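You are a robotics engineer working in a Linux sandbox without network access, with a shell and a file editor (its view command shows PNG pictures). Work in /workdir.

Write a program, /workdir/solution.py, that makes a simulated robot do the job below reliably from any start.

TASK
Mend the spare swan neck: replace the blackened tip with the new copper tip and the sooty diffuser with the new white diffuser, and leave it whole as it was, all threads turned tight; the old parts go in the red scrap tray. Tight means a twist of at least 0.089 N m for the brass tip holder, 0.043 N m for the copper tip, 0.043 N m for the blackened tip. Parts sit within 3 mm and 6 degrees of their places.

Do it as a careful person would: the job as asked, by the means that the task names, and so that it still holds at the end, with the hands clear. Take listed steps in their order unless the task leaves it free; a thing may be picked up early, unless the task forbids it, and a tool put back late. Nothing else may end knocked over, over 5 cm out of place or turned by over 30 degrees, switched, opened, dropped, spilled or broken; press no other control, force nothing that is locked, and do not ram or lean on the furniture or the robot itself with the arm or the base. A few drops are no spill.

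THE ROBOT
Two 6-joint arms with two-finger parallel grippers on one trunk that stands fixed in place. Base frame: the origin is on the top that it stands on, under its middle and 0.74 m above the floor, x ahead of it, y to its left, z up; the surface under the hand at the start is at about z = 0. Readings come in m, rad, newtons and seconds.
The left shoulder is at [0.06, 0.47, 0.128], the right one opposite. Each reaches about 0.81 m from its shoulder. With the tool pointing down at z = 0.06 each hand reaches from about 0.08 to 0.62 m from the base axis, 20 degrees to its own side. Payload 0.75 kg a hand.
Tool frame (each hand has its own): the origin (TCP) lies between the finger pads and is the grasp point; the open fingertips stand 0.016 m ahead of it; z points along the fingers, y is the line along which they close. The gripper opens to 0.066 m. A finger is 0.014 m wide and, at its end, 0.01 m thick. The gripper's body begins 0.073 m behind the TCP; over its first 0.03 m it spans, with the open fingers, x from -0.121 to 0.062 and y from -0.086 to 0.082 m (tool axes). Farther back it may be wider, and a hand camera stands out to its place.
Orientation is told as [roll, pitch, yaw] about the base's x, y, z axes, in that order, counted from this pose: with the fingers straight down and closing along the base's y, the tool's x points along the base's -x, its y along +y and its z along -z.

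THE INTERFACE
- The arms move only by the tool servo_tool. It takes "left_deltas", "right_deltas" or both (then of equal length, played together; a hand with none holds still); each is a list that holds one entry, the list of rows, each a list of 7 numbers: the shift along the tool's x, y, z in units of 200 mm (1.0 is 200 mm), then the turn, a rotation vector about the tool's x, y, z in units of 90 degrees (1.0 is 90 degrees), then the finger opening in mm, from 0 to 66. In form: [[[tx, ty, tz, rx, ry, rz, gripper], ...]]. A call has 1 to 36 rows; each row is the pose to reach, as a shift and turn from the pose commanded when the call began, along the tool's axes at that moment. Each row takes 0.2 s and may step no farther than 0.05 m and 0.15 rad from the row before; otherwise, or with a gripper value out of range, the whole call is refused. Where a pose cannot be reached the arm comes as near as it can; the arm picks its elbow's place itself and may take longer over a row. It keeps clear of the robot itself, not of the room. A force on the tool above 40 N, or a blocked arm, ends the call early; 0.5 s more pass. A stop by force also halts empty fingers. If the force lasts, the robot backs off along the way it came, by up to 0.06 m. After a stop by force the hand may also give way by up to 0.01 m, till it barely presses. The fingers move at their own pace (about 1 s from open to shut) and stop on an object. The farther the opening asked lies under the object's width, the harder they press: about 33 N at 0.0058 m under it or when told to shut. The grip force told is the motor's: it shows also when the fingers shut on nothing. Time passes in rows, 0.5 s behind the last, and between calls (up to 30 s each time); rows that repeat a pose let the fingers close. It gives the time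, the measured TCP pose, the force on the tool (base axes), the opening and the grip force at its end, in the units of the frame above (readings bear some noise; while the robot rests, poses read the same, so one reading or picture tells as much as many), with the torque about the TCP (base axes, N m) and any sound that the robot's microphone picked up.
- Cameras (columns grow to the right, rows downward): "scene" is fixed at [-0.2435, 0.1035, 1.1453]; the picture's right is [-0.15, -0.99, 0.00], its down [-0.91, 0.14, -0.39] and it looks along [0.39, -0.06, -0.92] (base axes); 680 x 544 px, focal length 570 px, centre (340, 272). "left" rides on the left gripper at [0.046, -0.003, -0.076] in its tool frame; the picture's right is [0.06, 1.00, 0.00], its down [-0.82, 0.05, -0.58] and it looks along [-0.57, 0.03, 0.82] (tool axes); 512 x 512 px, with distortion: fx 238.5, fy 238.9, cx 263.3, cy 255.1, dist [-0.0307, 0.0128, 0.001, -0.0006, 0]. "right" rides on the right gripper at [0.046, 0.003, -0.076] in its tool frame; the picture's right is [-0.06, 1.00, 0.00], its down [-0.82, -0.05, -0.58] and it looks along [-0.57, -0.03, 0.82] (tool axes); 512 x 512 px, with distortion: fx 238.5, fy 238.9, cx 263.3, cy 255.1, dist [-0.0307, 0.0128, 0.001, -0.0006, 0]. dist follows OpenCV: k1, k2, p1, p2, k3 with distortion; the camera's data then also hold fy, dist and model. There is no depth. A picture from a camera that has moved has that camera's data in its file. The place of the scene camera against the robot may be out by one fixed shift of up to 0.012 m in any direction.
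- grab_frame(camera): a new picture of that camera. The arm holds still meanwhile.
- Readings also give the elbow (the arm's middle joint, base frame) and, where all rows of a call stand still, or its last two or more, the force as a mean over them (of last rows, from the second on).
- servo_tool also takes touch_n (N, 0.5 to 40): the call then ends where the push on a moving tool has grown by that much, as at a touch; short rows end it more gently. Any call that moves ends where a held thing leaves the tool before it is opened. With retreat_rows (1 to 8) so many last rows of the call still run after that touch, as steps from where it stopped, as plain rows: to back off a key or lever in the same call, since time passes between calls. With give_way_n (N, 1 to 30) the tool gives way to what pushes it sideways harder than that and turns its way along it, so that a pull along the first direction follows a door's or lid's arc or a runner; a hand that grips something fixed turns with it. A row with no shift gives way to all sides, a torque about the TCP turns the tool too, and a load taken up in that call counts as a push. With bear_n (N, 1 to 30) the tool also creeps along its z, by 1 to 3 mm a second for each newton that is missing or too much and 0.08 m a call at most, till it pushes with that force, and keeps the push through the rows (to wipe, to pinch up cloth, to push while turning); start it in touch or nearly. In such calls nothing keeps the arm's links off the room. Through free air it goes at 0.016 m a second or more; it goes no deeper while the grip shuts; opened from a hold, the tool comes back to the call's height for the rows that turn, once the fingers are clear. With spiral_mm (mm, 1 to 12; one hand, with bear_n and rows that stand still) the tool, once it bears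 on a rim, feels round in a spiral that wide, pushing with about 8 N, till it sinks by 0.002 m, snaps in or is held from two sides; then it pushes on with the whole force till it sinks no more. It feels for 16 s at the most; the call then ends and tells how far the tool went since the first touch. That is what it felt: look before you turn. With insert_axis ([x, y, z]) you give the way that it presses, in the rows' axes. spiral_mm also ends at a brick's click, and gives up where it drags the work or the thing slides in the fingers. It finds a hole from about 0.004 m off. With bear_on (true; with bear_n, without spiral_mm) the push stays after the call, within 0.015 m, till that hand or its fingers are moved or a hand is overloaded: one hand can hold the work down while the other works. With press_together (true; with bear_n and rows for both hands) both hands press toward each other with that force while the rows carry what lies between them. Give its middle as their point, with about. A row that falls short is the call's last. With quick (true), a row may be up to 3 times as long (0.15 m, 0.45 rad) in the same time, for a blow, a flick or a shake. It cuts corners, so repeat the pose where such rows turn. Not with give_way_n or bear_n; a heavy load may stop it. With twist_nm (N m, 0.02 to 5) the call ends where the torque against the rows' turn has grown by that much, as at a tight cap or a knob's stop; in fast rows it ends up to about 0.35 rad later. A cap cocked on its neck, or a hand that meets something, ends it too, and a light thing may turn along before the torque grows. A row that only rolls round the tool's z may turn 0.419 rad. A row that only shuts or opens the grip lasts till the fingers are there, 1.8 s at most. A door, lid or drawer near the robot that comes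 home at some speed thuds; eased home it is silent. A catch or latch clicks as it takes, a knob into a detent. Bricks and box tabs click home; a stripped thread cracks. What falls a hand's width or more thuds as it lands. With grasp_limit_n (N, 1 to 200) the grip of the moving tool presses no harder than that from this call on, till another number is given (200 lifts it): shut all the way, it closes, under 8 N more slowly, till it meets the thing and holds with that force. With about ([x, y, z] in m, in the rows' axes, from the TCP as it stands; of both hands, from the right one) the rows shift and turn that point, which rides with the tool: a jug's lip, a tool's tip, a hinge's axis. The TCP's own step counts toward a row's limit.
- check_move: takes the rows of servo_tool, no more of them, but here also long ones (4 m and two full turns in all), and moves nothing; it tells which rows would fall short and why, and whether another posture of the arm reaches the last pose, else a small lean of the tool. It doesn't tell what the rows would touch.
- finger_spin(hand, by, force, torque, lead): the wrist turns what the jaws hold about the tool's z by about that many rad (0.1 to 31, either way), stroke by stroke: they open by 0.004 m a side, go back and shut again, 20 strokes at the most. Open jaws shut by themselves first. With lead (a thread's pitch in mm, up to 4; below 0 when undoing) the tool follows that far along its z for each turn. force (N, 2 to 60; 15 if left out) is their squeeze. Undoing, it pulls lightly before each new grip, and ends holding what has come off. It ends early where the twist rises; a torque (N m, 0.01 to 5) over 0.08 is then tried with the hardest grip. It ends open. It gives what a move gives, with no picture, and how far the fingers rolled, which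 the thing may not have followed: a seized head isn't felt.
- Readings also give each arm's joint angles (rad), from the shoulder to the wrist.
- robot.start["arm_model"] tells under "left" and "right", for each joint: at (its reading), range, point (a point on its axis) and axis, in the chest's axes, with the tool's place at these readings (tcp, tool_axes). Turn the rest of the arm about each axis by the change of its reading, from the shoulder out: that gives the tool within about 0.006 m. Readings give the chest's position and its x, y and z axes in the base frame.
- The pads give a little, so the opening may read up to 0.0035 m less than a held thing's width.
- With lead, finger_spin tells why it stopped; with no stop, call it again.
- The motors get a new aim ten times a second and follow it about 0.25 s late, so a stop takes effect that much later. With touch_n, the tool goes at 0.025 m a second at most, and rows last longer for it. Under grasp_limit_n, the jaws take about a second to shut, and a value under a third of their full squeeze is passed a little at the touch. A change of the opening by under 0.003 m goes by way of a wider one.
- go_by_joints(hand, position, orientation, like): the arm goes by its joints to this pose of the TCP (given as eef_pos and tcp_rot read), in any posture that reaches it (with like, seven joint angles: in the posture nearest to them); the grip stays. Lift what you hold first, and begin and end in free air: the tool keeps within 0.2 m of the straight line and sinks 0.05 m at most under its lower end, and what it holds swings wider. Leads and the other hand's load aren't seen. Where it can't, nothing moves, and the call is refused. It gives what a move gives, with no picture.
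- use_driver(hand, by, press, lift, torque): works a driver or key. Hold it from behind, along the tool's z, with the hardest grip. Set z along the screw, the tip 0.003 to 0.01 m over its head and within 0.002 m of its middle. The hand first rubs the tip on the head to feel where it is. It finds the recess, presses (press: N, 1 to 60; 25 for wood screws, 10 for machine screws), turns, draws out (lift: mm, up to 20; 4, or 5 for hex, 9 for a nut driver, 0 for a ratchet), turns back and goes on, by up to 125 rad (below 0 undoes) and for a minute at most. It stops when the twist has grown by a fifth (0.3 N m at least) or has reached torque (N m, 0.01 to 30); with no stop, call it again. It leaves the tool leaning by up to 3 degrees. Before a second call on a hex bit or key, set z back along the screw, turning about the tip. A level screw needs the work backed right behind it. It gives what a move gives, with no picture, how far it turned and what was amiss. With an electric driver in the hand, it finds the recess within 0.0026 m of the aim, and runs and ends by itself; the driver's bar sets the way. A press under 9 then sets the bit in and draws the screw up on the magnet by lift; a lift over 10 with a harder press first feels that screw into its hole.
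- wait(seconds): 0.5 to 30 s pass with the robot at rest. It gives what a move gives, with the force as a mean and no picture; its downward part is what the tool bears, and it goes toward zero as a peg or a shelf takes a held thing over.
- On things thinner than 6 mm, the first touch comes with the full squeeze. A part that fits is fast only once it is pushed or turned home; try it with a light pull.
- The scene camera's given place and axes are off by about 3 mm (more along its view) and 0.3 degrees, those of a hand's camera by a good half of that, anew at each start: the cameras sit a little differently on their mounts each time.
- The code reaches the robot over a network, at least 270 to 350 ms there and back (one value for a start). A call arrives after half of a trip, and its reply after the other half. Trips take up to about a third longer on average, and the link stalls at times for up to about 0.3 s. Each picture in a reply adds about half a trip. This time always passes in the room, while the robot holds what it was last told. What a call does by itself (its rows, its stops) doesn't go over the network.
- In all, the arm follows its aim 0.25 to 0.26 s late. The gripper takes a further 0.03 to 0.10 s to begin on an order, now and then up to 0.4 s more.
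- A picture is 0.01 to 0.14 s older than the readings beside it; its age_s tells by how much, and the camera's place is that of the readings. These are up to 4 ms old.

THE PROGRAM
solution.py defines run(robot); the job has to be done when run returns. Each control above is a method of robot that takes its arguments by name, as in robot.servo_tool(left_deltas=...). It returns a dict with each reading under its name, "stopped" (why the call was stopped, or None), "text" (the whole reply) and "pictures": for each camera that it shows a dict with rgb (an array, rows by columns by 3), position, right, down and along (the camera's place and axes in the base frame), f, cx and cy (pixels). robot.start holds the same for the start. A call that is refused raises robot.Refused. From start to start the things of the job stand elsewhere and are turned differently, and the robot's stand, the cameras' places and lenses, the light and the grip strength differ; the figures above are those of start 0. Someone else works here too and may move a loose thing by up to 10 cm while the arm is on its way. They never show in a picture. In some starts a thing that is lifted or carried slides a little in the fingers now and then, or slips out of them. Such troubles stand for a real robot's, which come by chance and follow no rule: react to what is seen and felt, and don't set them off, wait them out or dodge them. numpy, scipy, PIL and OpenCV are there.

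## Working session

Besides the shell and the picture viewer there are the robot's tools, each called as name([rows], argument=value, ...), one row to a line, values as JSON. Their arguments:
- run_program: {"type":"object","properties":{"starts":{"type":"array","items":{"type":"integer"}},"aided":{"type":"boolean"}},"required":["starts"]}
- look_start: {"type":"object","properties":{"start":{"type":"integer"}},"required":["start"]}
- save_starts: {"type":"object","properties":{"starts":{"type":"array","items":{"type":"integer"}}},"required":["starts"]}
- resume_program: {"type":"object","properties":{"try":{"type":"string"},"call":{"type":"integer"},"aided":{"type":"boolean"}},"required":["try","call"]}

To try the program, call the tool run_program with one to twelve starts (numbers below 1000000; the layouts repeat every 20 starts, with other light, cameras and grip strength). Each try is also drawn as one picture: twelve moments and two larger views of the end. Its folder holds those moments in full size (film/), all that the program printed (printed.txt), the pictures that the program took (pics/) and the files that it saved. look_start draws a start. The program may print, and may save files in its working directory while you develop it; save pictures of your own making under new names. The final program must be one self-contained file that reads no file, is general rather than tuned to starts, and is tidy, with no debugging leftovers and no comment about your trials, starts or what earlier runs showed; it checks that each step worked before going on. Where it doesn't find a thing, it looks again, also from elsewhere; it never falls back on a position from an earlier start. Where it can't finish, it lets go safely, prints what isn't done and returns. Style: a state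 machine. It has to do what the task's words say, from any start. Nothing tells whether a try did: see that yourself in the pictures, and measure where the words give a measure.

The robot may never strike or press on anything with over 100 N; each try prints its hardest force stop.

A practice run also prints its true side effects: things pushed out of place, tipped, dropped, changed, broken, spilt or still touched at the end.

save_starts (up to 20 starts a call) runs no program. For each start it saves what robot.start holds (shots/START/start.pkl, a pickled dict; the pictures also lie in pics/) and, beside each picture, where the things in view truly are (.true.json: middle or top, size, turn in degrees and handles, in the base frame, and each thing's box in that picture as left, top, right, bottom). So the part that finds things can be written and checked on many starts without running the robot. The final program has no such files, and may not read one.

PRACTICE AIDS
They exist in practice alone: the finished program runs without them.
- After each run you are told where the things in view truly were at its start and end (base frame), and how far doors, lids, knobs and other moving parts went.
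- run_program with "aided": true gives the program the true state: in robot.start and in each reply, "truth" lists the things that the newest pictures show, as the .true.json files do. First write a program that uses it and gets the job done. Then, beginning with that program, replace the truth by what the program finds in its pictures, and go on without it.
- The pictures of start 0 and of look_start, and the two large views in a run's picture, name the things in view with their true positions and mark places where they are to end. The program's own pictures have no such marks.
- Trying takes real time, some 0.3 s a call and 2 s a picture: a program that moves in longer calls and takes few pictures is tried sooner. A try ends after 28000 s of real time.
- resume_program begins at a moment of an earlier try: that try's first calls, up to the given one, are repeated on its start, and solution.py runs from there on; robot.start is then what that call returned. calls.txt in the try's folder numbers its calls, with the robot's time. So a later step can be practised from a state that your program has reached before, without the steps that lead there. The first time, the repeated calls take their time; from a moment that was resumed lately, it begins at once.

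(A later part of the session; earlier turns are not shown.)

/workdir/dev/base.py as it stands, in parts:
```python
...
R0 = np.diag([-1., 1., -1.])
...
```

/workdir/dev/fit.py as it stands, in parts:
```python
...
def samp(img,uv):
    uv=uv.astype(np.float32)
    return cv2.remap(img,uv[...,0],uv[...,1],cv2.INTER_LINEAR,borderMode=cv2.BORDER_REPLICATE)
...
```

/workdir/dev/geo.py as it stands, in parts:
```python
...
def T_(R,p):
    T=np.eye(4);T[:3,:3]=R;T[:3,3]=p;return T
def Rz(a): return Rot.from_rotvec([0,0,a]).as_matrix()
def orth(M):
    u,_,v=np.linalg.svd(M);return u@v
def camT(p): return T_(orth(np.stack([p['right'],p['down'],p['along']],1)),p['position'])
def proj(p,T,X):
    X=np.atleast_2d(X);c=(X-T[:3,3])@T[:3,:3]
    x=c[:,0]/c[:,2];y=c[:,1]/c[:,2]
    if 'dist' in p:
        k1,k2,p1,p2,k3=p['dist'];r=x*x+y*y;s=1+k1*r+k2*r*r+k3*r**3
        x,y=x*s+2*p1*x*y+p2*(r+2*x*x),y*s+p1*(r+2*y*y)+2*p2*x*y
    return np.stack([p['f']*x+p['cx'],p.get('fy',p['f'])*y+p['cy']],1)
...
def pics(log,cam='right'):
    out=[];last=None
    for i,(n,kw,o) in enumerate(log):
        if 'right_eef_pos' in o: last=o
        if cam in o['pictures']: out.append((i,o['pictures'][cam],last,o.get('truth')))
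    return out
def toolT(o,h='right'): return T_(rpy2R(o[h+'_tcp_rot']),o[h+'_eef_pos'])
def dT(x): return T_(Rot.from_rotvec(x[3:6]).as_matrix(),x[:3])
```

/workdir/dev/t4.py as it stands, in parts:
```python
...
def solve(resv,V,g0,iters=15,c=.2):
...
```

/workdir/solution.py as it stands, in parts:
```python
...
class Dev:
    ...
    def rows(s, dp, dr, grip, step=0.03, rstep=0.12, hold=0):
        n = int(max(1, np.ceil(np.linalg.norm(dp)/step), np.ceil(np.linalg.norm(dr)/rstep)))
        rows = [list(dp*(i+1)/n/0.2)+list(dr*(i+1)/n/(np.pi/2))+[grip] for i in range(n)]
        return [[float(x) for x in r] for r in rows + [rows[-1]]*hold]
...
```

View /workdir/v/m.png

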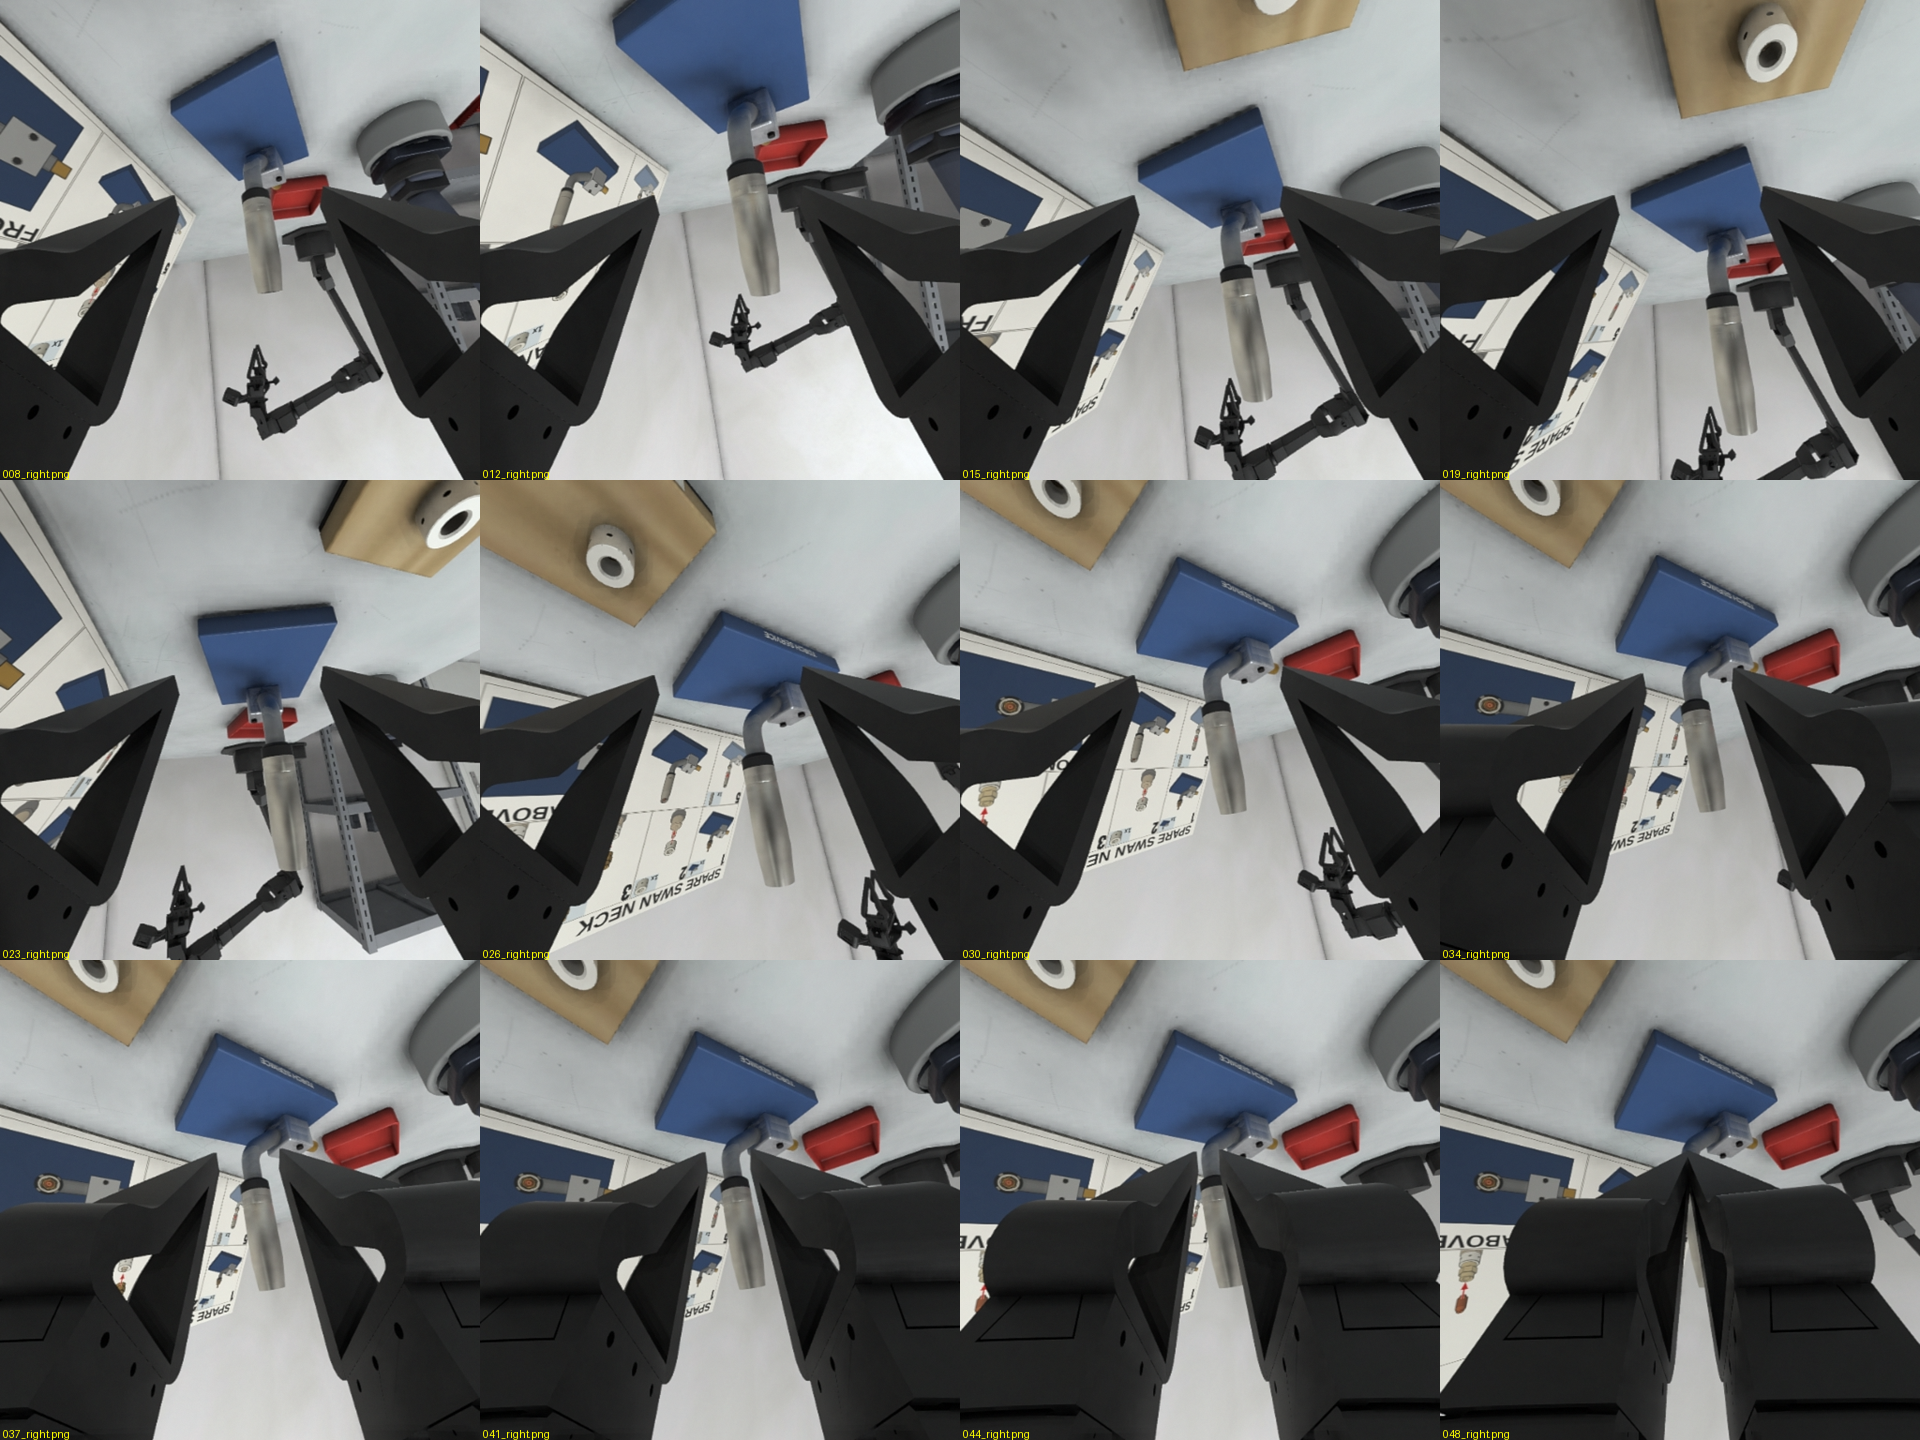

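```bash
cd /workdir/dev; cat > t7.py <<'EOF'
from fit import *
np.set_printoptions(precision=0,suppress=True,linewidth=220)
V=pickle.load(open('V2.pkl','rb'))
for v in (V[0],V[12],V[35]):
    p=v['p'];X,q,n=v['plate'];img=p['rgb'].astype(np.float32);T=v['T'];print(T[:3,3]*1000)
    u=proj(p,T,X)
    s=np.arange(-4,4.1,.5)
    pr=samp(img,u[:,None]+s[None,:,None]*n[:,None])
    for nm,sel in (('+x',X[:,0]>.0549),('-x',X[:,0]<-.0949),('+y',X[:,1]>.0549),('-y',X[:,1]<-.0549)):
        if sel.sum()>3: print(nm,sel.sum(),X[sel,2].mean()*1000,np.median(pr[sel][...,0],0),np.median(pr[sel][...,2],0))
a=cv2.resize(V[0]['p']['rgb'][60:160,170:300],None,fx=7,fy=7,interpolation=cv2.INTER_NEAREST)
log=pickle.load(open('../runs/005_start0/log.pkl','rb'))
b=cv2.resize(pics(log)[6][1]['rgb'][130:230,200:330],None,fx=7,fy=7,interpolation=cv2.INTER_NEAREST)
cv2.imwrite('../v/m.png',np.hstack([a,b])[...,::-1])
EOF
python3 t7.py
```

```text
[ 44. -39. 309.]
+x 52 15.000000000000002 [ 77.  77.  77.  76.  73.  69.  71.  82.  97. 112. 121. 125. 128. 132. 135. 137. 139.] [136. 135. 135. 132. 127. 119. 114. 117. 124. 131. 133. 134. 134. 137. 139. 141. 143.]
-x 22 15.000000000000004 [ 63.  63.  63.  63.  63.  64.  73.  91. 117. 140. 153. 158. 159. 160. 161. 164. 166.] [115. 115. 114. 113. 110. 108. 110. 121. 139. 157. 164. 166. 165. 164. 165. 167. 170.]
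+y 26 15.000000000000002 [ 63.  63.  63.  63.  63.  65.  71.  82.  89.  95.  99. 102. 105. 108. 111. 112. 116.] [117. 116. 115. 112. 109. 105. 103. 103. 104. 105. 105. 106. 108. 111. 113. 115. 118.]
-y 68 14.999999999999998 [ 86.  86.  87.  87.  86.  83.  85.  97. 116. 134. 146. 151. 154. 156. 158. 160. 162.] [141. 141. 142. 141. 138. 131. 128. 133. 144. 155. 160. 162. 162. 162. 164. 166. 168.]
[-32. -59. 360.]
+x 35 15.000000000000002 [ 66.  66.  65.  65.  64.  66.  71.  84. 101. 117. 125. 130. 132. 134. 136. 139. 141.] [118. 117. 117. 115. 113. 110. 108. 115. 126. 134. 136. 137. 137. 138. 140. 143. 145.]
-x 32 15.0 [ 57.  57.  57.  57.  56.  57.  62.  75.  92. 108. 118. 122. 125. 127. 129. 132. 135.] [101. 102. 102. 100.  98.  95.  95.  99. 111. 122. 128. 129. 129. 130. 132. 135. 138.]
+y 30 15.000000000000004 [ 54.  54.  55.  55.  55.  56.  61.  70.  82.  92.  99. 102. 105. 107. 110. 114. 117.] [100. 100. 100.  99.  97.  94.  93.  95. 100. 105. 108. 107. 108. 110. 112. 116. 119.]
-y 53 0.0 [ 78.  78.  79.  79.  79.  77.  77.  85. 102. 120. 131. 136. 137. 139. 141. 143. 146.] [129. 129. 129. 129. 127. 122. 118. 119. 129. 140. 144. 145. 144. 144. 146. 148. 151.]
[ 37.  28. 313.]
+x 52 15.000000000000002 [ 99.  99. 100. 101. 100.  98. 101. 111. 128. 146. 158. 163. 165. 168. 171. 174. 176.] [163. 163. 163. 163. 160. 155. 151. 153. 161. 170. 174. 174. 173. 174. 177. 180. 181.]
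-x 21 15.000000000000004 [ 62.  62.  62.  63.  64.  67.  72.  84.  97. 107. 115. 122. 126. 131. 135. 140. 144.] [118. 117. 117. 115. 112. 109. 108. 113. 120. 123. 126. 129. 132. 135. 139. 143. 147.]
+y 68 14.999999999999998 [ 78.  78.  78.  78.  77.  75.  77.  88. 103. 116. 123. 127. 130. 133. 135. 138. 143.] [143. 142. 141. 139. 134. 127. 122. 123. 129. 134. 136. 135. 137. 138. 141. 143. 147.]
-y 36 15.000000000000002 [ 85.  85.  84.  84.  84.  85.  92. 111. 134. 155. 165. 170. 172. 174. 176. 180. 182.] [149. 149. 148. 147. 144. 139. 139. 148. 162. 175. 179. 179. 179. 179. 181. 184. 187.]
```

View /workdir/v/m.png

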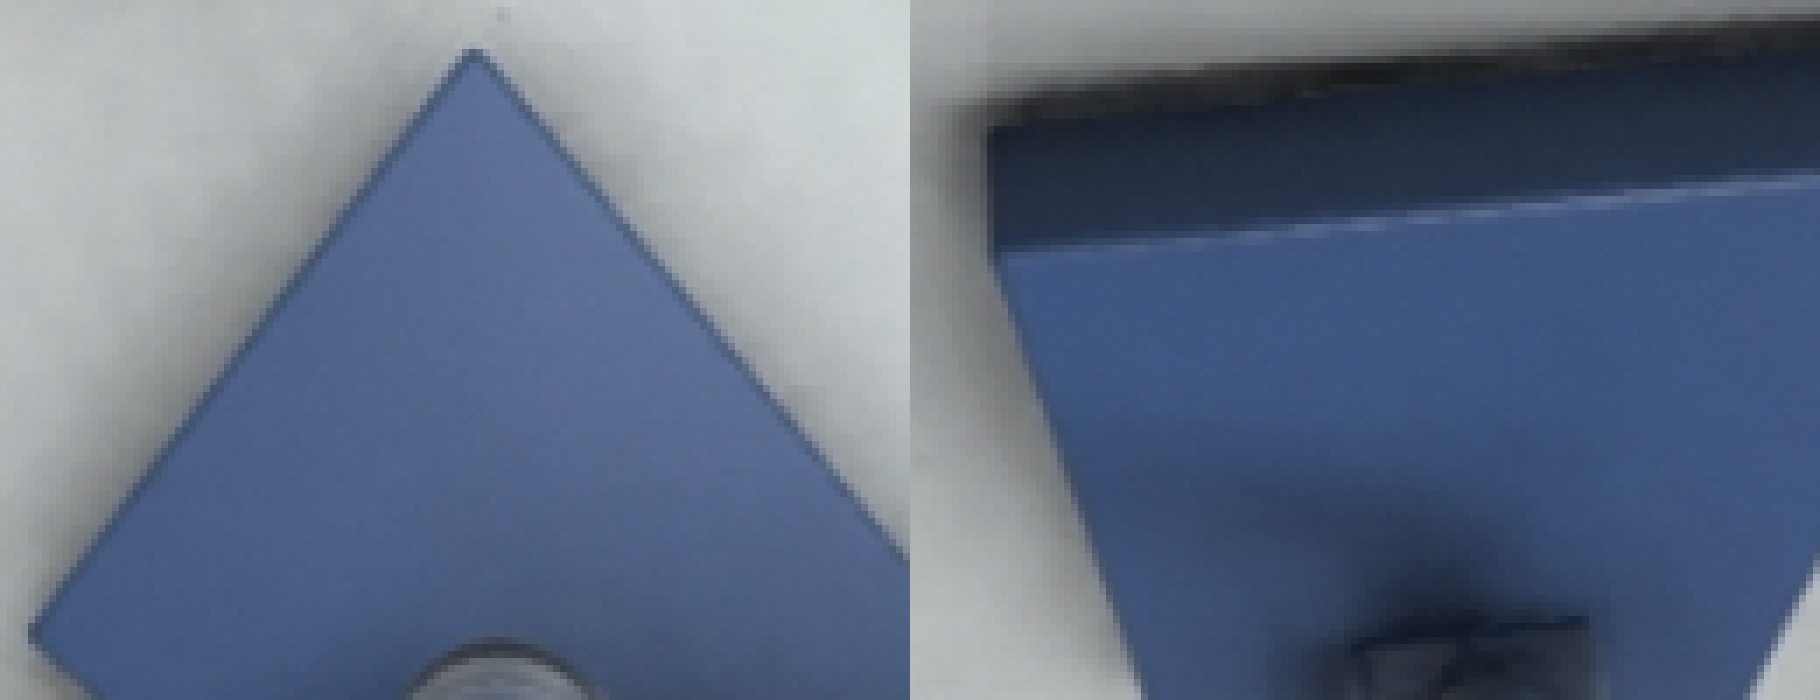

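```bash
cd /workdir/dev; cat > kin.py <<'EOF'
from geo import *
class Kin:
    def __init__(s,start,h='right'):
        m=start['arm_model'][h];k=[0,1,3,4,5,6];s.k=k
        s.at=np.array(m['at'])[k];s.pt=np.array(m['point'])[k]+[0,0,.128];s.ax=np.array(m['axis'])[k];s.ax/=np.linalg.norm(s.ax,axis=1)[:,None]
        s.T=T_(orth(np.array(m['tool_axes']).T),np.array(m['tcp'])+[0,0,.128])
    def fk(s,q,full=False):
        T=np.eye(4);P=[];A=[]
        for a,p,d in zip(s.ax,s.pt,q-s.at):
            P.append(T[:3,:3]@p+T[:3,3]);A.append(T[:3,:3]@a)
            R=cv2.Rodrigues(a*d)[0];T=T@T_(R,p-R@p)
        return (T@s.T,np.array(P),np.array(A)) if full else T@s.T
def qof(o,h='right'): return np.array(o[h+'_joint angles'])[[0,1,3,4,5,6]]
def dpose(A,B): return np.r_[(A[:3,3]-B[:3,3])*1000,np.degrees(Rot.from_matrix(A[:3,:3]@B[:3,:3].T).as_rotvec())]
EOF
cat > t8.py <<'EOF'
from fit import *
from kin import *
np.set_printoptions(precision=2,suppress=True,linewidth=200)
V=pickle.load(open('V3.pkl','rb'))
V2=pickle.load(open('V2.pkl','rb'))
tips={(v['run'],v['i']):v['tip'] for v in V}
for run in ('004_start0','004_start2'):
    log=pickle.load(open(f'../runs/{run}/log.pkl','rb'));K=Kin(log[0][2])
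    W=[v for v in V2 if v['run']==run]
    print('fk vs read',np.abs([dpose(K.fk(qof(v['o'])),toolT(v['o'])) for v in W]).max(0))
    X=np.linalg.inv(toolT(log[0][2]))@camT(log[0][2]['pictures']['right'])
    def cam(g,v,x=np.zeros(6)):
        q=qof(v['o']);T,P,A=K.fk(q,True)
        tau=np.array([np.cross(P[4]-P[j],[0,0,-1])@A[j] if j in(1,2) else 0 for j in range(6)])
        dq=g[:6]+x+np.r_[0,g[6]*tau[1],g[7]*tau[2],0,0,0]
        return np.linalg.inv(v['H']@T_(Rz(g[8]),[g[9],g[10],0]))@K.fk(q+dq)@np.linalg.inv(T)@camT(v['p'])@dT(g[11:17])
    def resv(g,v,x=np.zeros(6)):
        T=cam(g,v,x);p=v['p'];X,q,n=v['plate'];s=X[:,2]>.01
        r=[((proj(p,T,X[s]+[-.001,0,.004])-q[s])*n[s]).sum(1)*.3]
        for sg,c in zip((1,-1),v['scr']):
            if c is not None: r.append((proj(p,T,[-.0625,sg*.014,.058])[0]-c))
        if (run,v['i']) in tips: r.append(proj(p,T,[0,0,.194])[0]-tips[run,v['i']])
        return np.concatenate(r)
    pr=np.r_[[.1]*6,.1,.1,.01,.0005,.0005,[.002]*3,[.003]*3]
    r=least_squares(lambda g:np.r_[np.concatenate([resv(g,v) for v in W]),g/pr],np.zeros(17),loss='soft_l1',x_scale=pr);g=r.x
    print(np.degrees(g[:9]),g[9:14]*1000,np.degrees(g[14:]))
    for v in W:
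        x=least_squares(lambda x:np.r_[resv(g,v,x),x/.03],np.zeros(6),loss='soft_l1',f_scale=.2).x
        if (run,v['i']) in tips or v['i']>120: print(v['i'],np.abs(resv(g,v)).mean().round(2),np.abs(resv(g,v,x)).mean().round(2),np.degrees(x),dpose(v['H']@cam(g,v,x)@np.linalg.inv(X),v['H']@cam(g,v)@np.linalg.inv(X)))
EOF
time python3 t8.py
```

```text
fk vs read [0.46 0.46 0.99 0.14 0.12 0.12]
[-1.88 -2.81  3.67  5.3  -1.21  4.05  3.37 -5.83 -0.25] [-0.39  0.2  -0.5  -0.43 -1.13] [0.04 0.03 0.03]
62 0.09 0.05 [-0.12  0.09  0.26  0.12 -0.27 -0.11] [ 0.62  0.33 -1.86  0.01  0.14 -0.04]
110 0.09 0.06 [ 0.13 -0.18  0.27 -0.15 -0.19  0.03] [-0.6  -0.29 -0.22  0.03 -0.16  0.03]
122 0.09 0.04 [ 0.04  0.13  0.02 -0.06 -0.1  -0.14] [ 0.19  0.54 -0.97 -0.05 -0.04  0.15]
125 0.1 0.04 [-0.08  0.02 -0.03 -0.01  0.05  0.06] [ 0.37 -0.2   0.04 -0.05  0.02 -0.13]
128 0.07 0.02 [-0.02  0.01  0.02 -0.06  0.01 -0.01] [ 0.22 -0.18 -0.16 -0.06 -0.03 -0.01]
131 0.1 0.07 [ 0.05  0.18 -0.13 -0.12  0.03 -0.04] [ 0.46  0.45 -0.11 -0.12 -0.07  0.11]
134 0.08 0.03 [ 0.03  0.02  0.01 -0.12  0.02 -0.06] [ 0.2  -0.21 -0.17 -0.09 -0.08  0.11]
137 0.1 0.06 [ 0.07  0.03 -0.16 -0.16  0.22 -0.09] [ 0.19 -0.09  0.64 -0.13 -0.1   0.22]
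fk vs read [0.71 0.31 0.8  0.14 0.1  0.12]
[-0.69 -0.28  0.45  0.12  0.61 -0.24 -0.32 -1.63 -0.3 ] [-0.03 -0.06  0.25  0.42 -0.52] [0.01 0.13 0.08]
8 0.04 0.04 [ 0.01  0.01 -0.06 -0.01  0.06 -0.  ] [-0.04  0.01  0.23 -0.01 -0.01  0.01]
16 0.09 0.04 [ 0.03  0.02 -0.03  0.03  0.01  0.01] [-0.23  0.16  0.02  0.01  0.02  0.01]
24 0.06 0.04 [-0.02 -0.01  0.04 -0.01 -0.03 -0.05] [ 0.12 -0.07 -0.17 -0.01 -0.01  0.03]
32 0.06 0.05 [ 0.01 -0.04  0.07 -0.02 -0.03 -0.03] [-0.06 -0.17 -0.04  0.   -0.02  0.04]
40 0.05 0.04 [-0.03 -0.01 -0.03 -0.    0.04 -0.05] [ 0.17 -0.11  0.21 -0.    0.    0.02]
48 0.05 0.05 [ 0.01  0.04 -0.04  0.    0.02 -0.  ] [-0.06  0.15 -0.09 -0.02  0.01  0.01]
56 0.07 0.03 [-0.   -0.02 -0.05  0.01  0.02 -0.02] [-0.01  0.05  0.41  0.05 -0.    0.01]
62 0.09 0.04 [-0.06  0.01  0.17  0.04 -0.13 -0.08] [ 0.3  -0.05 -0.95 -0.03  0.06  0.01]
68 0.06 0.03 [-0.08 -0.04 -0.14  0.09  0.14 -0.15] [ 0.22 -0.26  0.99  0.05  0.08  0.08]
74 0.08 0.03 [-0.08 -0.02  0.02  0.05  0.03 -0.07] [ 0.37 -0.29  0.05 -0.01  0.05 -0.  ]
80 0.12 0.04 [-0.19 -0.06  0.1   0.1  -0.02 -0.15] [ 0.79 -0.54 -0.08  0.03  0.09 -0.02]
83 0.04 0.03 [-0.15  0.03  0.    0.12 -0.03 -0.07] [ 0.61 -0.03 -0.18  0.03  0.11 -0.07]
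86 0.07 0.04 [-0.08  0.03  0.09  0.06 -0.1   0.02] [ 0.35  0.02 -0.71 -0.01  0.07 -0.09]
89 0.16 0.1 [-0.04  0.31  0.17  0.07 -0.41  0.14] [ 0.6   1.64 -2.83 -0.04  0.09 -0.16]
101 0.06 0.05 [-0.03 -0.07  0.1   0.03 -0.06  0.11] [ 0.07 -0.23 -0.    0.04  0.01 -0.13]
104 0.07 0.05 [-0.05 -0.05  0.11  0.06 -0.12  0.12] [ 0.16 -0.03 -0.25  0.07  0.03 -0.15]
107 0.06 0.05 [-0.06 -0.06  0.05  0.03 -0.04  0.01] [ 0.27 -0.22  0.14  0.06  0.02 -0.07]
110 0.15 0.07 [-0.08 -0.12  0.32  0.03 -0.19  0.07] [ 0.27 -0.48 -0.8  -0.    0.04 -0.15]
113 0.1 0.06 [ 0.03 -0.13  0.17 -0.   -0.14  0.12] [-0.28 -0.14  0.13  0.11 -0.05 -0.08]
122 0.09 0.04 [-0.12 -0.    0.1   0.06 -0.07 -0.08] [ 0.57 -0.2  -0.49  0.    0.06 -0.04]
125 0.12 0.04 [ 0.02  0.02  0.03 -0.07  0.01 -0.07] [ 0.08 -0.1  -0.26 -0.08 -0.04  0.09]
128 0.04 0.03 [-0.    0.05 -0.02 -0.01  0.   -0.02] [ 0.12  0.12 -0.16 -0.03  0.    0.02]
131 0.14 0.04 [ 0.06  0.04 -0.   -0.06  0.04 -0.06] [-0.06 -0.04 -0.17 -0.1  -0.02  0.12]
137 0.22 0.05 [ 0.16  0.   -0.1  -0.06  0.13 -0.1 ] [-0.43  0.21  0.48 -0.06 -0.04  0.28]
real	0m21.151s
user	0m21.826s
sys	0m1.231s
```

```bash
cd /workdir/dev; cat >> kin.py <<'EOF'
def jac(K,q):
    T,P,A=K.fk(q,True);return T,np.r_[np.cross(A,T[:3,3]-P).T,A.T]
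def ik(K,T,q):
    q=q.copy()
    for i in range(8):
        F,J=jac(K,q);e=np.r_[T[:3,3]-F[:3,3],Rot.from_matrix(T[:3,:3]@F[:3,:3].T).as_rotvec()];q+=np.linalg.solve(J,e)
    return q
EOF
cat > t9.py <<'EOF'
from kin import *
import matplotlib
EOF
python3 t9.py; cat > t9.py <<'EOF'
from kin import *
np.set_printoptions(precision=1,suppress=True,linewidth=200)
for run in ('004_start0','004_start2'):
    log=pickle.load(open(f'../runs/{run}/log.pkl','rb'));K=Kin(log[0][2])
    C=toolT(log[0][2]);C[:3,:3]=R0;C[2,3]=.35;qp=qof(log[0][2]);E=[];Tq=[];D=[]
    for i,(n,kw,o) in enumerate(log[1:],1):
        if n=='grab_frame':continue
        if n=='servo_tool':
            r=np.array(kw['right_deltas'][0][-1]);C=C@dT(np.r_[r[:3]*.2,r[3:6]*np.pi/2])
        q=ik(K,toolT(o),qof(o));qc=ik(K,C,q);T,J=jac(K,q);tau=J.T@np.r_[o['right_ft_force'],o['right_wrist_torque']]
        E.append(qc-q);Tq.append(tau)
        if run[-1]=='0' and (i<12 or 56<i<95): print(i,n[:4],'dq',(q-qp)*1000,'e',(qc-q)*1000,'tau',tau*10)
        qp=q
    E=np.array(E);Tq=np.array(Tq)
    for j in range(6):
        a=np.polyfit(E[:45,j],Tq[:45,j],1);print(j,a*[1,10],(np.std(Tq[:45,j]-np.polyval(a,E[:45,j]))/a[0]*1000).round(1),np.percentile(E[:,j],[5,50,95])*1000)
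EOF
python3 t9.py
```

```text
1 serv dq [ 840.5  -28.9  193.5   -6.4 -180.7 -358.2] e [ 3.5  0.5  0.9  1.9 -2.2 -2.1] tau [-0.3 -3.5 -6.6 -0.7 -0.4  0.1]
2 serv dq [ 196.9  437.8 -283.3    3.8 -131.9  192.4] e [ -2.6  -0.8 -11.8   6.3  -4.6  -6. ] tau [-6.1  2.2 11.7 -3.3  8.1  0. ]
3 wait dq [ 1.1 -0.  -1.  -0.  -1.   1.1] e [ -3.7  -0.8 -10.9   6.3  -3.6  -7.2] tau [-0.5  3.  12.1 -0.4  8.2  0.1]
4 wait dq [ 0.3 -0.3 -0.6 -0.1 -1.1 -0.7] e [ -4.   -0.4 -10.3   6.4  -2.5  -6.4] tau [-3.1  2.6  9.2 -1.8  5.9 -0.1]
5 wait dq [-0.6  1.9 -2.9 -0.   1.  -0.6] e [-3.4 -2.3 -7.4  6.4 -3.5 -5.8] tau [ 1.6  2.6  8.   0.7  5.  -0.3]
6 wait dq [ 0.2 -0.7  0.7 -0.1 -1.9 -0.8] e [-3.6 -1.6 -8.1  6.4 -1.6 -5. ] tau [ 2.2 -1.4  6.6  0.8  6.1  0. ]
7 wait dq [ 0.2  0.7 -0.9  0.   0.3  0.2] e [-3.7 -2.2 -7.1  6.4 -1.8 -5.2] tau [-0.9  1.1  6.4 -0.5  4.5 -0.1]
9 serv dq [ 0.9  1.4 -1.3  0.  -0.1  0.9] e [-6.9 -2.4 -7.6  6.4 -1.2 -8.4] tau [-0.3  3.7 11.  -0.2  6.1  0.3]
10 serv dq [-1.6  1.4 -1.3  0.   1.8 -0.6] e [ -7.6  -2.6  -8.    6.4  -2.6 -10.1] tau [-0.3  5.2 12.9  0.1  6.9  0.2]
11 serv dq [-1.7  1.6 -1.5 -0.  -0.1 -1.7] e [ -8.3  -2.9  -8.2   6.4  -2.1 -10.7] tau [-1.8 -2.2  9.3 -1.   8.2  0.2]
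57 serv dq [ -71.5 -194.9  263.1   70.4 -164.1  -78.1] e [ -9.1 -32.7   3.3   8.1  -6.3  -9.3] tau [ -2.6  -4.  -15.8  -1.   -8.4  -0.1]
58 wait dq [-0.2 -0.6  1.1  0.  -0.4 -0.3] e [ -8.9 -32.1   2.2   8.1  -5.9  -9.1] tau [  0.6   0.4 -10.9   0.9  -7.4   0.2]
60 serv dq [ -23.1  152.4 -332.8   21.1  250.5   -1.9] e [-9.1 -7.7 -4.5  7.8 -2.9 -4.8] tau [ 1.5  5.2 13.3 -0.1  6.9 -0.2]
61 wait dq [-0.   1.  -2.   0.   1.   0.1] e [-9.  -8.6 -2.5  7.8 -3.9 -4.9] tau [ 2.2  0.5 10.3  0.5  7.3  0.1]
63 serv dq [   1.6 -197.7  271.4  -90.7 -154.8  588.4] e [ -1.1 -29.2   8.5   2.5 -10.8   1. ] tau [ 0.6  3.5 -7.7  0.6 -6.6 -0.2]
64 wait dq [ 0.4 -0.6  1.1 -0.  -0.4  0.4] e [ -1.5 -28.6   7.4   2.6 -10.4   0.6] tau [ -0.8  -0.4 -11.9  -0.5  -7.6   0.1]
66 serv dq [ 178.9  181.7 -223.8  -40.7   86.7  174.2] e [  2.8   2.2 -10.    2.6  -0.8   5.5] tau [ 0.1  4.9 11.9  0.8  5.7 -0.4]
67 wait dq [ 1.3  1.6 -3.5 -0.1  1.9  1.2] e [ 1.5  0.6 -6.5  2.6 -2.7  4.3] tau [-3.   2.3 12.7 -0.9  7.6  0.2]
69 serv dq [ -55.3 -143.6  212.4   78.4  -17.5  551.5] e [ -4.3 -27.7   4.9   4.5  -7.7   0.8] tau [  2.5  -0.9 -10.    1.6  -6.1  -0.1]
70 wait dq [ 0.2 -2.6  3.4 -1.3 -3.4  2. ] e [ -4.5 -25.1   1.5   5.8  -4.3  -1.2] tau [ -3.1  -1.1 -13.   -2.   -7.9   0. ]
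72 serv dq [  -4.8  217.6 -364.5   13.2  109.     0.9] e [ -7.3  -1.  -15.2   5.7   3.   -1.5] tau [ 1.7  4.5 12.5  0.4  7.4 -0.2]
73 wait dq [-0.2  0.4 -1.6  0.3  0.2 -0.1] e [ -7.1  -1.4 -13.7   5.4   2.8  -1.3] tau [-0.2  3.5 11.1 -1.   6.4 -0.3]
75 serv dq [ -85.8 -107.   292.    -3.8 -145.   507.2] e [ -7.9 -32.2  12.5   6.3 -13.5  -2.9] tau [ -3.4  -5.7 -12.5  -1.2  -5.4  -0.2]
76 wait dq [-1.  -0.6  1.1  0.  -0.6  1. ] e [ -6.9 -31.6  11.3   6.3 -13.   -3.9] tau [ 1.7 -0.3 -9.6  1.2 -6.2  0.1]
78 serv dq [ 34.  -10.  -78.3  44.   93.   50.2] e [ -2.9 -29.6 -15.   10.8   5.5  -6.2] tau [ 0.8  5.   4.7 -0.1 -0.2 -0.2]
79 wait dq [-0.6 -0.8 -0.9  1.7  0.4 -1.3] e [ -2.3 -28.7 -14.1   9.1   5.1  -4.9] tau [ 0.8  7.1  4.  -0.5 -2.1 -0.3]
81 serv dq [  18.9  -27.2   36.3 -119.8  -28.1 -899.1] e [  1.3 -32.9   5.3   0.4  -4.7  -7.6] tau [  0.6  -0.6 -12.   -0.1  -8.   -0. ]
82 wait dq [ 0.1 -0.8  1.   0.  -0.2  0.1] e [  1.2 -32.2   4.3   0.4  -4.5  -7.7] tau [ -1.8  -3.3 -13.7  -0.9  -7.6  -0.2]
84 serv dq [ -58.1  -73.   101.6    5.3 -125.9  -67.5] e [ -5.7 -29.8   2.4  10.2  -3.6 -10. ] tau [  1.6  -2.3 -12.6   0.5  -7.2   0.2]
85 wait dq [-0.2 -0.7  1.1  0.  -0.5 -0.2] e [ -5.5 -29.2   1.3  10.2  -3.2  -9.8] tau [-0.8 -0.5 -9.8 -1.  -6.  -0.2]
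87 serv dq [  25.6   -0.6  -52.5  -25.3   69.9 -566.7] e [ 2.  -8.3 -5.2  2.6 -4.  -5.9] tau [-0.5  4.2 12.4  0.3  6.2 -0.1]
88 wait dq [-0.4  0.6 -1.7  1.1  0.8 -1.4] e [ 2.4 -8.9 -3.5  1.5 -4.7 -4.5] tau [-0.9  8.  14.6  0.3  5.6  0.1]
90 serv dq [144.   64.2 -52.3 -56.3  59.9 124.9] e [ 3.3 -2.4 -6.3  0.1 -2.6  5.3] tau [-0.5  2.4 11.7  0.7  6.5 -0.1]
91 wait dq [ 0.1  0.8 -2.  -0.   1.2 -0. ] e [ 3.2 -3.3 -4.3  0.2 -3.8  5.3] tau [ 0.1  6.4 14.7  0.9  6.5 -0.6]
93 serv dq [ -78.3   -9.5  133.1   54.6  -82.3 -654.1] e [ -7.4 -31.8   7.7   9.3  -5.8 -11.2] tau [  1.2  -1.9 -12.5  -0.1  -7.    0.2]
94 wait dq [-1.2 -0.3  0.7  1.9  0.1 -1.1] e [ -6.2 -31.5   7.    7.4  -5.8 -10.1] tau [ 1.1 -1.  -9.4  0.1 -5.4  0.3]
0 [-18.2  -0.6] -12.6 [-9.1 -3.6  2.6]
1 [10.4  2.3] 28.3 [-33.1 -11.7   3. ]
2 [-97.   -2.7] -5.2 [-14.1  -1.8  12.9]
3 [21.8 -1.4] 5.4 [0.4 6.  9.1]
4 [18.   2.1] 25.6 [-11.1  -3.4   3.1]
5 [-1.1 -0.1] -17.4 [-11.3  -5.8   3.1]
0 [-3.6 -0.7] -57.3 [-10.1  -4.4   0.3]
1 [-0.6 -0.1] -557.9 [-29.4 -11.    4.7]
2 [-106.6    3.3] -3.8 [-13.3   0.9   7.1]
3 [ 1.1 -0.5] 90.7 [ 2.4  8.1 11. ]
4 [13.3  3.1] 28.3 [-12.6  -7.7   3.5]
5 [-2.4 -0.1] -9.0 [-12.7  -4.2   3.4]Traceback (most recent call last):
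  File "/workdir/dev/t9.py", line 2, in <module>
    import matplotlib
ModuleNotFoundError: No module named 'matplotlib'
```

```bash
cd /workdir; cat > dev/arm0.py <<'EOF'
import numpy as np, pickle, time, os, cv2
from scipy.spatial.transform import Rotation as Rot
np.set_printoptions(precision=1,suppress=True,linewidth=200)
R0 = np.diag([-1., 1., -1.])
def rpy2R(rpy): return Rot.from_euler('xyz', rpy).as_matrix() @ R0
def T_(R,p):
    T=np.eye(4);T[:3,:3]=R;T[:3,3]=p;return T
def orth(M):
    u,_,v=np.linalg.svd(M);return u@v
def dT(x): return T_(Rot.from_rotvec(x[3:6]).as_matrix(),x[:3])
def toolT(o,h='right'): return T_(rpy2R(o[h+'_tcp_rot']),o[h+'_eef_pos'])
def qof(o,h='right'): return np.array(o[h+'_joint angles'])[[0,1,3,4,5,6]]
def dpose(A,B): return np.r_[(A[:3,3]-B[:3,3])*1000,np.degrees(Rot.from_matrix(A[:3,:3]@B[:3,:3].T).as_rotvec())]
def P(p,yaw,pitch=0): return T_(rpy2R([0,pitch,yaw]),p)
inv=np.linalg.inv
class Kin:
    def __init__(s,m):
        k=[0,1,3,4,5,6]
        s.at=np.array(m['at'])[k];s.pt=np.array(m['point'])[k]+[0,0,.128];s.ax=np.array(m['axis'])[k];s.ax/=np.linalg.norm(s.ax,axis=1)[:,None]
        s.T=T_(orth(np.array(m['tool_axes']).T),np.array(m['tcp'])+[0,0,.128])
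    def fk(s,q,full=False):
        T=np.eye(4);P=[];A=[]
        for a,p,d in zip(s.ax,s.pt,q-s.at):
            P.append(T[:3,:3]@p+T[:3,3]);A.append(T[:3,:3]@a)
            R=cv2.Rodrigues(a*d)[0];T=T@T_(R,p-R@p)
        return (T@s.T,np.array(P),np.array(A)) if full else T@s.T
    def ik(s,T,q):
        q=q.copy()
        for i in range(30):
            F,P,A=s.fk(q,True);J=np.r_[np.cross(A,F[:3,3]-P).T,A.T]
            e=np.r_[T[:3,3]-F[:3,3],Rot.from_matrix(T[:3,:3]@F[:3,:3].T).as_rotvec()];d=np.linalg.solve(J,e)
            q+=d/max(1,abs(d).max()/.4)
            if abs(d).max()<1e-6: break
        return q
BAND=np.array([5,14,9,4,5,6])*1e-3
class Arm:
    def __init__(s,robot,model,g):
        s.r=robot;s.o=robot.start;s.K=Kin(model);s.g=g;s.grip=0. if s.o['right_grip_force']>3 else s.o['right_width']*1000//1;s.grip=min(s.grip,66.)
        s.log=[('start',{},robot.start)];s.C=toolT(s.o)
    def call(s,name,**kw):
        o=getattr(s.r,name)(**kw)
        if 'right_eef_pos' in o: s.o=o
        s.log.append((name,kw,o));return o
    def q(s): return s.K.ik(toolT(s.o),qof(s.o))
    def dq(s,q):
        T,P,A=s.K.fk(q,True);g=s.g
        tau=np.cross(P[4]-P,[0,0,-1]);tau=(tau*A).sum(1)
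        return g[:6]+np.r_[0,g[6]*tau[1],g[7]*tau[2],0,0,0]
    def true(s): q=s.q();return s.K.fk(q+s.dq(q))
    def qfor(s,T):
        qt=s.K.ik(T,s.q());q=qt
        for i in range(3): q=qt-s.dq(q)
        return q
    def send(s,Ts,grip=None,**kw):
        if grip is not None: s.grip=grip
        while Ts:
            part,Ts=Ts[:36],Ts[36:];rows=[]
            for T in part:
                D=inv(s.C)@T;rows.append([float(x) for x in np.r_[D[:3,3]/.2,Rot.from_matrix(D[:3,:3]).as_rotvec()/(np.pi/2),s.grip]])
            o=s.call('servo_tool',right_deltas=[rows],**kw);s.C=part[-1]
            if o['stopped']: s.C=toolT(o);break
        return o
    def path(s,A,B,step=.025):
        D=inv(A)@B;r=Rot.from_matrix(D[:3,:3]).as_rotvec();n=int(max(1,np.ceil(np.linalg.norm(D[:3,3])/step),np.ceil(np.linalg.norm(r)/.12)))
        return [A@dT(np.r_[D[:3,3],r]*(i+1)/n) for i in range(n)]
    def dither(s,qc,a0=1.8,a1=.5,n=12,per=2):
        return [s.K.fk(qc+BAND*a*(-1)**i) for i,a in enumerate(np.linspace(a0,a1,n)) for k in range(per)]+[s.K.fk(qc)]
    def shift(s,T):
        qc=s.K.ik(s.C,s.q());return qc+s.qfor(T)-s.q()
    def move(s,T,step=.025,**kw): return s.send(s.path(s.C,s.K.fk(s.shift(T)),step),**kw)
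    def fine(s,T,n=3,tol=.5):
        for i in range(n):
            qc=s.shift(T) if i else s.K.ik(s.C,s.q())
            s.send(s.dither(qc));e=dpose(s.true(),T);print('  fine',e)
            if np.linalg.norm(e[:3])<tol: break
    def rel(s,d,step=.025,hold=0,**kw):
        B=s.C.copy();B[:3,3]+=d;return s.send(s.path(s.C,B,step)+[B]*hold,**kw)
    def fingers(s,w,**kw): return s.send([s.C]*2,grip=w,**kw)
    def pic(s,cam='right'): return s.call('grab_frame',camera=cam)
    def show(s,tag=''):
        o=s.o;T=s.true();print(tag,len(s.log)-1,'t',o['clock'],T[:3,3]*1000,np.degrees(Rot.from_matrix(T[:3,:3]@R0.T).as_euler('xyz')),'F',o['right_ft_force'],'T',o['right_wrist_torque'],'w',o['right_width'],o['right_grip_force'],o['stopped'])
        ex=[l for l in o['text'].split('\n') if not l.startswith(('left','right_','chest','clock','right joints'))]
        if ex: print('   >>',ex)
    def tr(s,*names):
        o=s.log[-1][2]
        for t in o.get('truth',[]):
            if any(n in t['name'] for n in names): print('   truth',t['name'],t.get('centre'),t['size'],t['yaw'],t.get('tilt'),t.get('foot_top_z'))
    def save(s): pickle.dump(s.log,open('log.pkl','wb'))
EOF
python3 - <<'EOF'
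import pickle
s=pickle.load(open('/workdir/shots/2/start.pkl','rb'))
open('/workdir/dev/s2.py','w').write("MODEL=%r\nG=np.radians([-0.69,-0.28,0.45,0.12,0.61,-0.24,-0.32,-1.63])\nN=np.array([.176,-.078,0])\n"%s['arm_model']['right'])
EOF
cat dev/arm0.py dev/s2.py - > solution.py <<'EOF'
def run(robot):
    a=Arm(robot,MODEL,G)
    T=P(N+[0,0,.235],1.29)
    a.move(P([.2,-.24,.3],1.29));a.move(T);a.fine(T);C=a.C.copy();qc=a.K.ik(C,a.q())
    rng=np.random.default_rng(0)
    for name,kw in (('none',None),('p1',dict(per=1,n=20,a0=2.2)),('p2',dict()),('p2short',dict(n=6,a0=1.6,a1=.7)),('p1short',dict(per=1,n=10,a0=2,a1=.8)),('p2big',dict(a0=2.5,a1=.8,n=16))):
        for k in range(4):
            d=np.array([[.015,.01,.015],[-.015,-.01,-.015],[.01,-.015,-.01],[-.01,.015,.01]][k])
            B=C.copy();B[:3,3]+=d
            a.send([B,B,C,C]+(a.dither(qc,**kw)[:32] if kw else [])[:-1]+[C])
            print(name,dpose(a.true(),T),(qc-a.q())*1000)
        a.call('wait',seconds=2);print(' wait',dpose(a.true(),T))
    a.save()
EOF
```

```text
(no output)
```

run_program(starts=[2], aided=true)

```text
start 2: the program ran to its end; ended at 144 s after 35 calls; force stops 0; side effects: none; picture: runs/006_start2/film.png
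truly, at the start (base frame, m): swan neck holder middle [0.197, -0.062, 0.075], turned -143.0 degrees; white diffuser middle [0.168, -0.227, 0.028], turned -92.0 degrees; copper tip middle [0.087, -0.198, 0.015], turned -148.0 degrees; nickel gas shroud middle [0.176, -0.078, 0.154], turned -143.0 degrees; blackened tip middle [0.176, -0.078, 0.179], turned -143.0 degrees; red scrap tray top [0.137, 0.149, 0.004], turned -69.0 degrees; spares board middle [0.167, -0.255, 0.013], turned -92.0 degrees; neck leaflet middle [0.449, -0.071, 0.133], turned -101.0 degrees
truly, at the end (base frame, m): swan neck holder middle [0.197, -0.062, 0.075], turned -143.0 degrees; white diffuser middle [0.168, -0.227, 0.028], turned -92.0 degrees; copper tip middle [0.087, -0.198, 0.015], turned -148.0 degrees; nickel gas shroud middle [0.176, -0.078, 0.154], turned -143.0 degrees; blackened tip middle [0.176, -0.078, 0.179], turned -143.0 degrees; red scrap tray top [0.137, 0.149, 0.004], turned -69.0 degrees; spares board middle [0.167, -0.255, 0.013], turned -92.0 degrees; neck leaflet middle [0.449, -0.071, 0.133], turned -101.0 degrees; red scrap tray middle [0.137, 0.149, 0.014], turned -69.0 degrees
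  fine [  1.3   1.9 -10.9  -1.3   0.1   0.5]
  fine [-0.1 -0.  -1.7 -0.2  0.1  0.1]
  fine [-0.6  0.3  2.1  0.1 -0.  -0. ]
none [ 0.1  1.8 -3.1 -0.8  0.2  0.1] [ -4.9 -32.5   6.5  13.5 -10.4  -3.3]
none [-3.7 -2.6  6.8  0.8 -0.2 -0. ] [-10.7   5.5 -12.2  13.6   0.3 -11.1]
none [-0.5 -3.3  5.7  0.7 -0.2  0. ] [ -2.6   3.7 -13.4  13.4   1.4  -2.1]
none [-0.6  1.4 -3.6 -0.8  0.2 -0. ] [ -6.2 -30.3   1.8  13.5  -7.9  -6.6]
 wait [-0.5  1.  -3.5 -0.8  0.2 -0. ]
p1 [-1.4  0.9  1.3  0.1 -0.   0. ] [ -7.8 -16.6  -0.3  13.5  -2.4  -7.2]
p1 [-1.   0.7  0.   0.1  0.2  0. ] [ -4.7 -16.7  -4.5   9.5   0.9  -4.4]
p1 [ 0.2 -0.4  1.4  0.2 -0.2  0. ] [ -4.6 -12.2  -6.   16.5   0.9  -3.9]
p1 [-1.4  0.7  0.9  0.   0.1  0. ] [ -6.7 -17.3  -0.7  11.5  -3.3  -6.2]
 wait [-1.3  0.7  1.2  0.2  0.1  0. ]
p2 [ 0.4  1.9 -3.1 -0.8  0.4  0.2] [ -3.3 -33.1   7.4  11.6 -10.6   0.2]
p2 [-3.5 -2.   6.7  0.8 -0.1  0.1] [-9.8  2.7 -8.6 11.5 -1.3 -8.4]
p2 [-0.5 -1.8  5.5  0.8 -0.1  0.1] [-2.6 -1.4 -7.1 11.4  0.2 -0.2]
p2 [-0.9  2.3 -4.1 -0.8  0.4  0.1] [ -6.5 -33.    4.   11.5  -7.3  -5.1]
 wait [-0.8  1.9 -4.  -0.8  0.4  0.1]
p2short [-0.4  0.6  2.1  0.4  0.   0. ] [ -4.2 -13.9  -1.4  11.5  -0.   -3.8]
p2short [ 0.1  0.7  3.   0.4 -0.2  0.1] [ -5.1 -14.2   2.1  15.5  -2.1  -2.4]
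p2short [ 0.6  0.6  2.7  0.3 -0.1  0. ] [ -2.9 -15.    2.2  13.5  -2.5  -2.3]
p2short [ 0.5 -0.3  0.2  0.   0.   0.1] [ -2.5 -15.5  -5.5  13.5  -0.3  -1. ]
 wait [ 0.3 -0.1  0.7  0.1 -0.1  0.1]
p1short [-0.2  0.9 -2.2 -0.2  0.2 -0. ] [ -4.  -22.   -4.9  11.5   0.6  -4.5]
p1short [-0.1  0.2  4.1  0.6 -0.2  0.1] [ -4.2 -10.4   0.5  13.5  -1.4  -2.7]
p1short [-1.5 -0.4  1.6  0.1 -0.1  0.1] [ -8.1 -12.1  -5.5  15.5  -1.7  -6.4]
p1short [ 0.   2.2 -2.4 -0.2  0.1  0.1] [ -5.3 -26.   -0.1  13.5   0.8  -3.8]
 wait [ 0.   1.9 -2.4 -0.2  0.1  0.1]
p2big [-1.7  0.7  0.5 -0.1  0.   0. ] [ -8.3 -18.3  -0.6  13.5  -4.4  -7.8]
p2big [-0.6 -0.2  0.9  0.1 -0.   0.1] [ -5.2 -13.5  -5.9  13.5   0.1  -2.6]
p2big [-0.6  1.9  3.2  0.5 -0.1  0.1] [ -6.5 -16.3   5.6  13.5  -1.6  -4. ]
p2big [-0.3  0.2  3.1  0.2 -0.1 -0. ] [ -5.2 -14.3   2.5  14.5  -5.5  -5.6]
 wait [-0.4  0.2  3.2  0.3 -0.1 -0. ]
```

```bash
cd /workdir; head -12 $(ls -d runs/* | tail -1)/printed.txt
```

```text
  fine [  1.3   1.9 -10.9  -1.3   0.1   0.5]
  fine [-0.1 -0.  -1.7 -0.2  0.1  0.1]
  fine [-0.6  0.3  2.1  0.1 -0.  -0. ]
none [ 0.1  1.8 -3.1 -0.8  0.2  0.1] [ -4.9 -32.5   6.5  13.5 -10.4  -3.3]
none [-3.7 -2.6  6.8  0.8 -0.2 -0. ] [-10.7   5.5 -12.2  13.6   0.3 -11.1]
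none [-0.5 -3.3  5.7  0.7 -0.2  0. ] [ -2.6   3.7 -13.4  13.4   1.4  -2.1]
none [-0.6  1.4 -3.6 -0.8  0.2 -0. ] [ -6.2 -30.3   1.8  13.5  -7.9  -6.6]
 wait [-0.5  1.  -3.5 -0.8  0.2 -0. ]
p1 [-1.4  0.9  1.3  0.1 -0.   0. ] [ -7.8 -16.6  -0.3  13.5  -2.4  -7.2]
p1 [-1.   0.7  0.   0.1  0.2  0. ] [ -4.7 -16.7  -4.5   9.5   0.9  -4.4]
p1 [ 0.2 -0.4  1.4  0.2 -0.2  0. ] [ -4.6 -12.2  -6.   16.5   0.9  -3.9]
p1 [-1.4  0.7  0.9  0.   0.1  0. ] [ -6.7 -17.3  -0.7  11.5  -3.3  -6.2]
```

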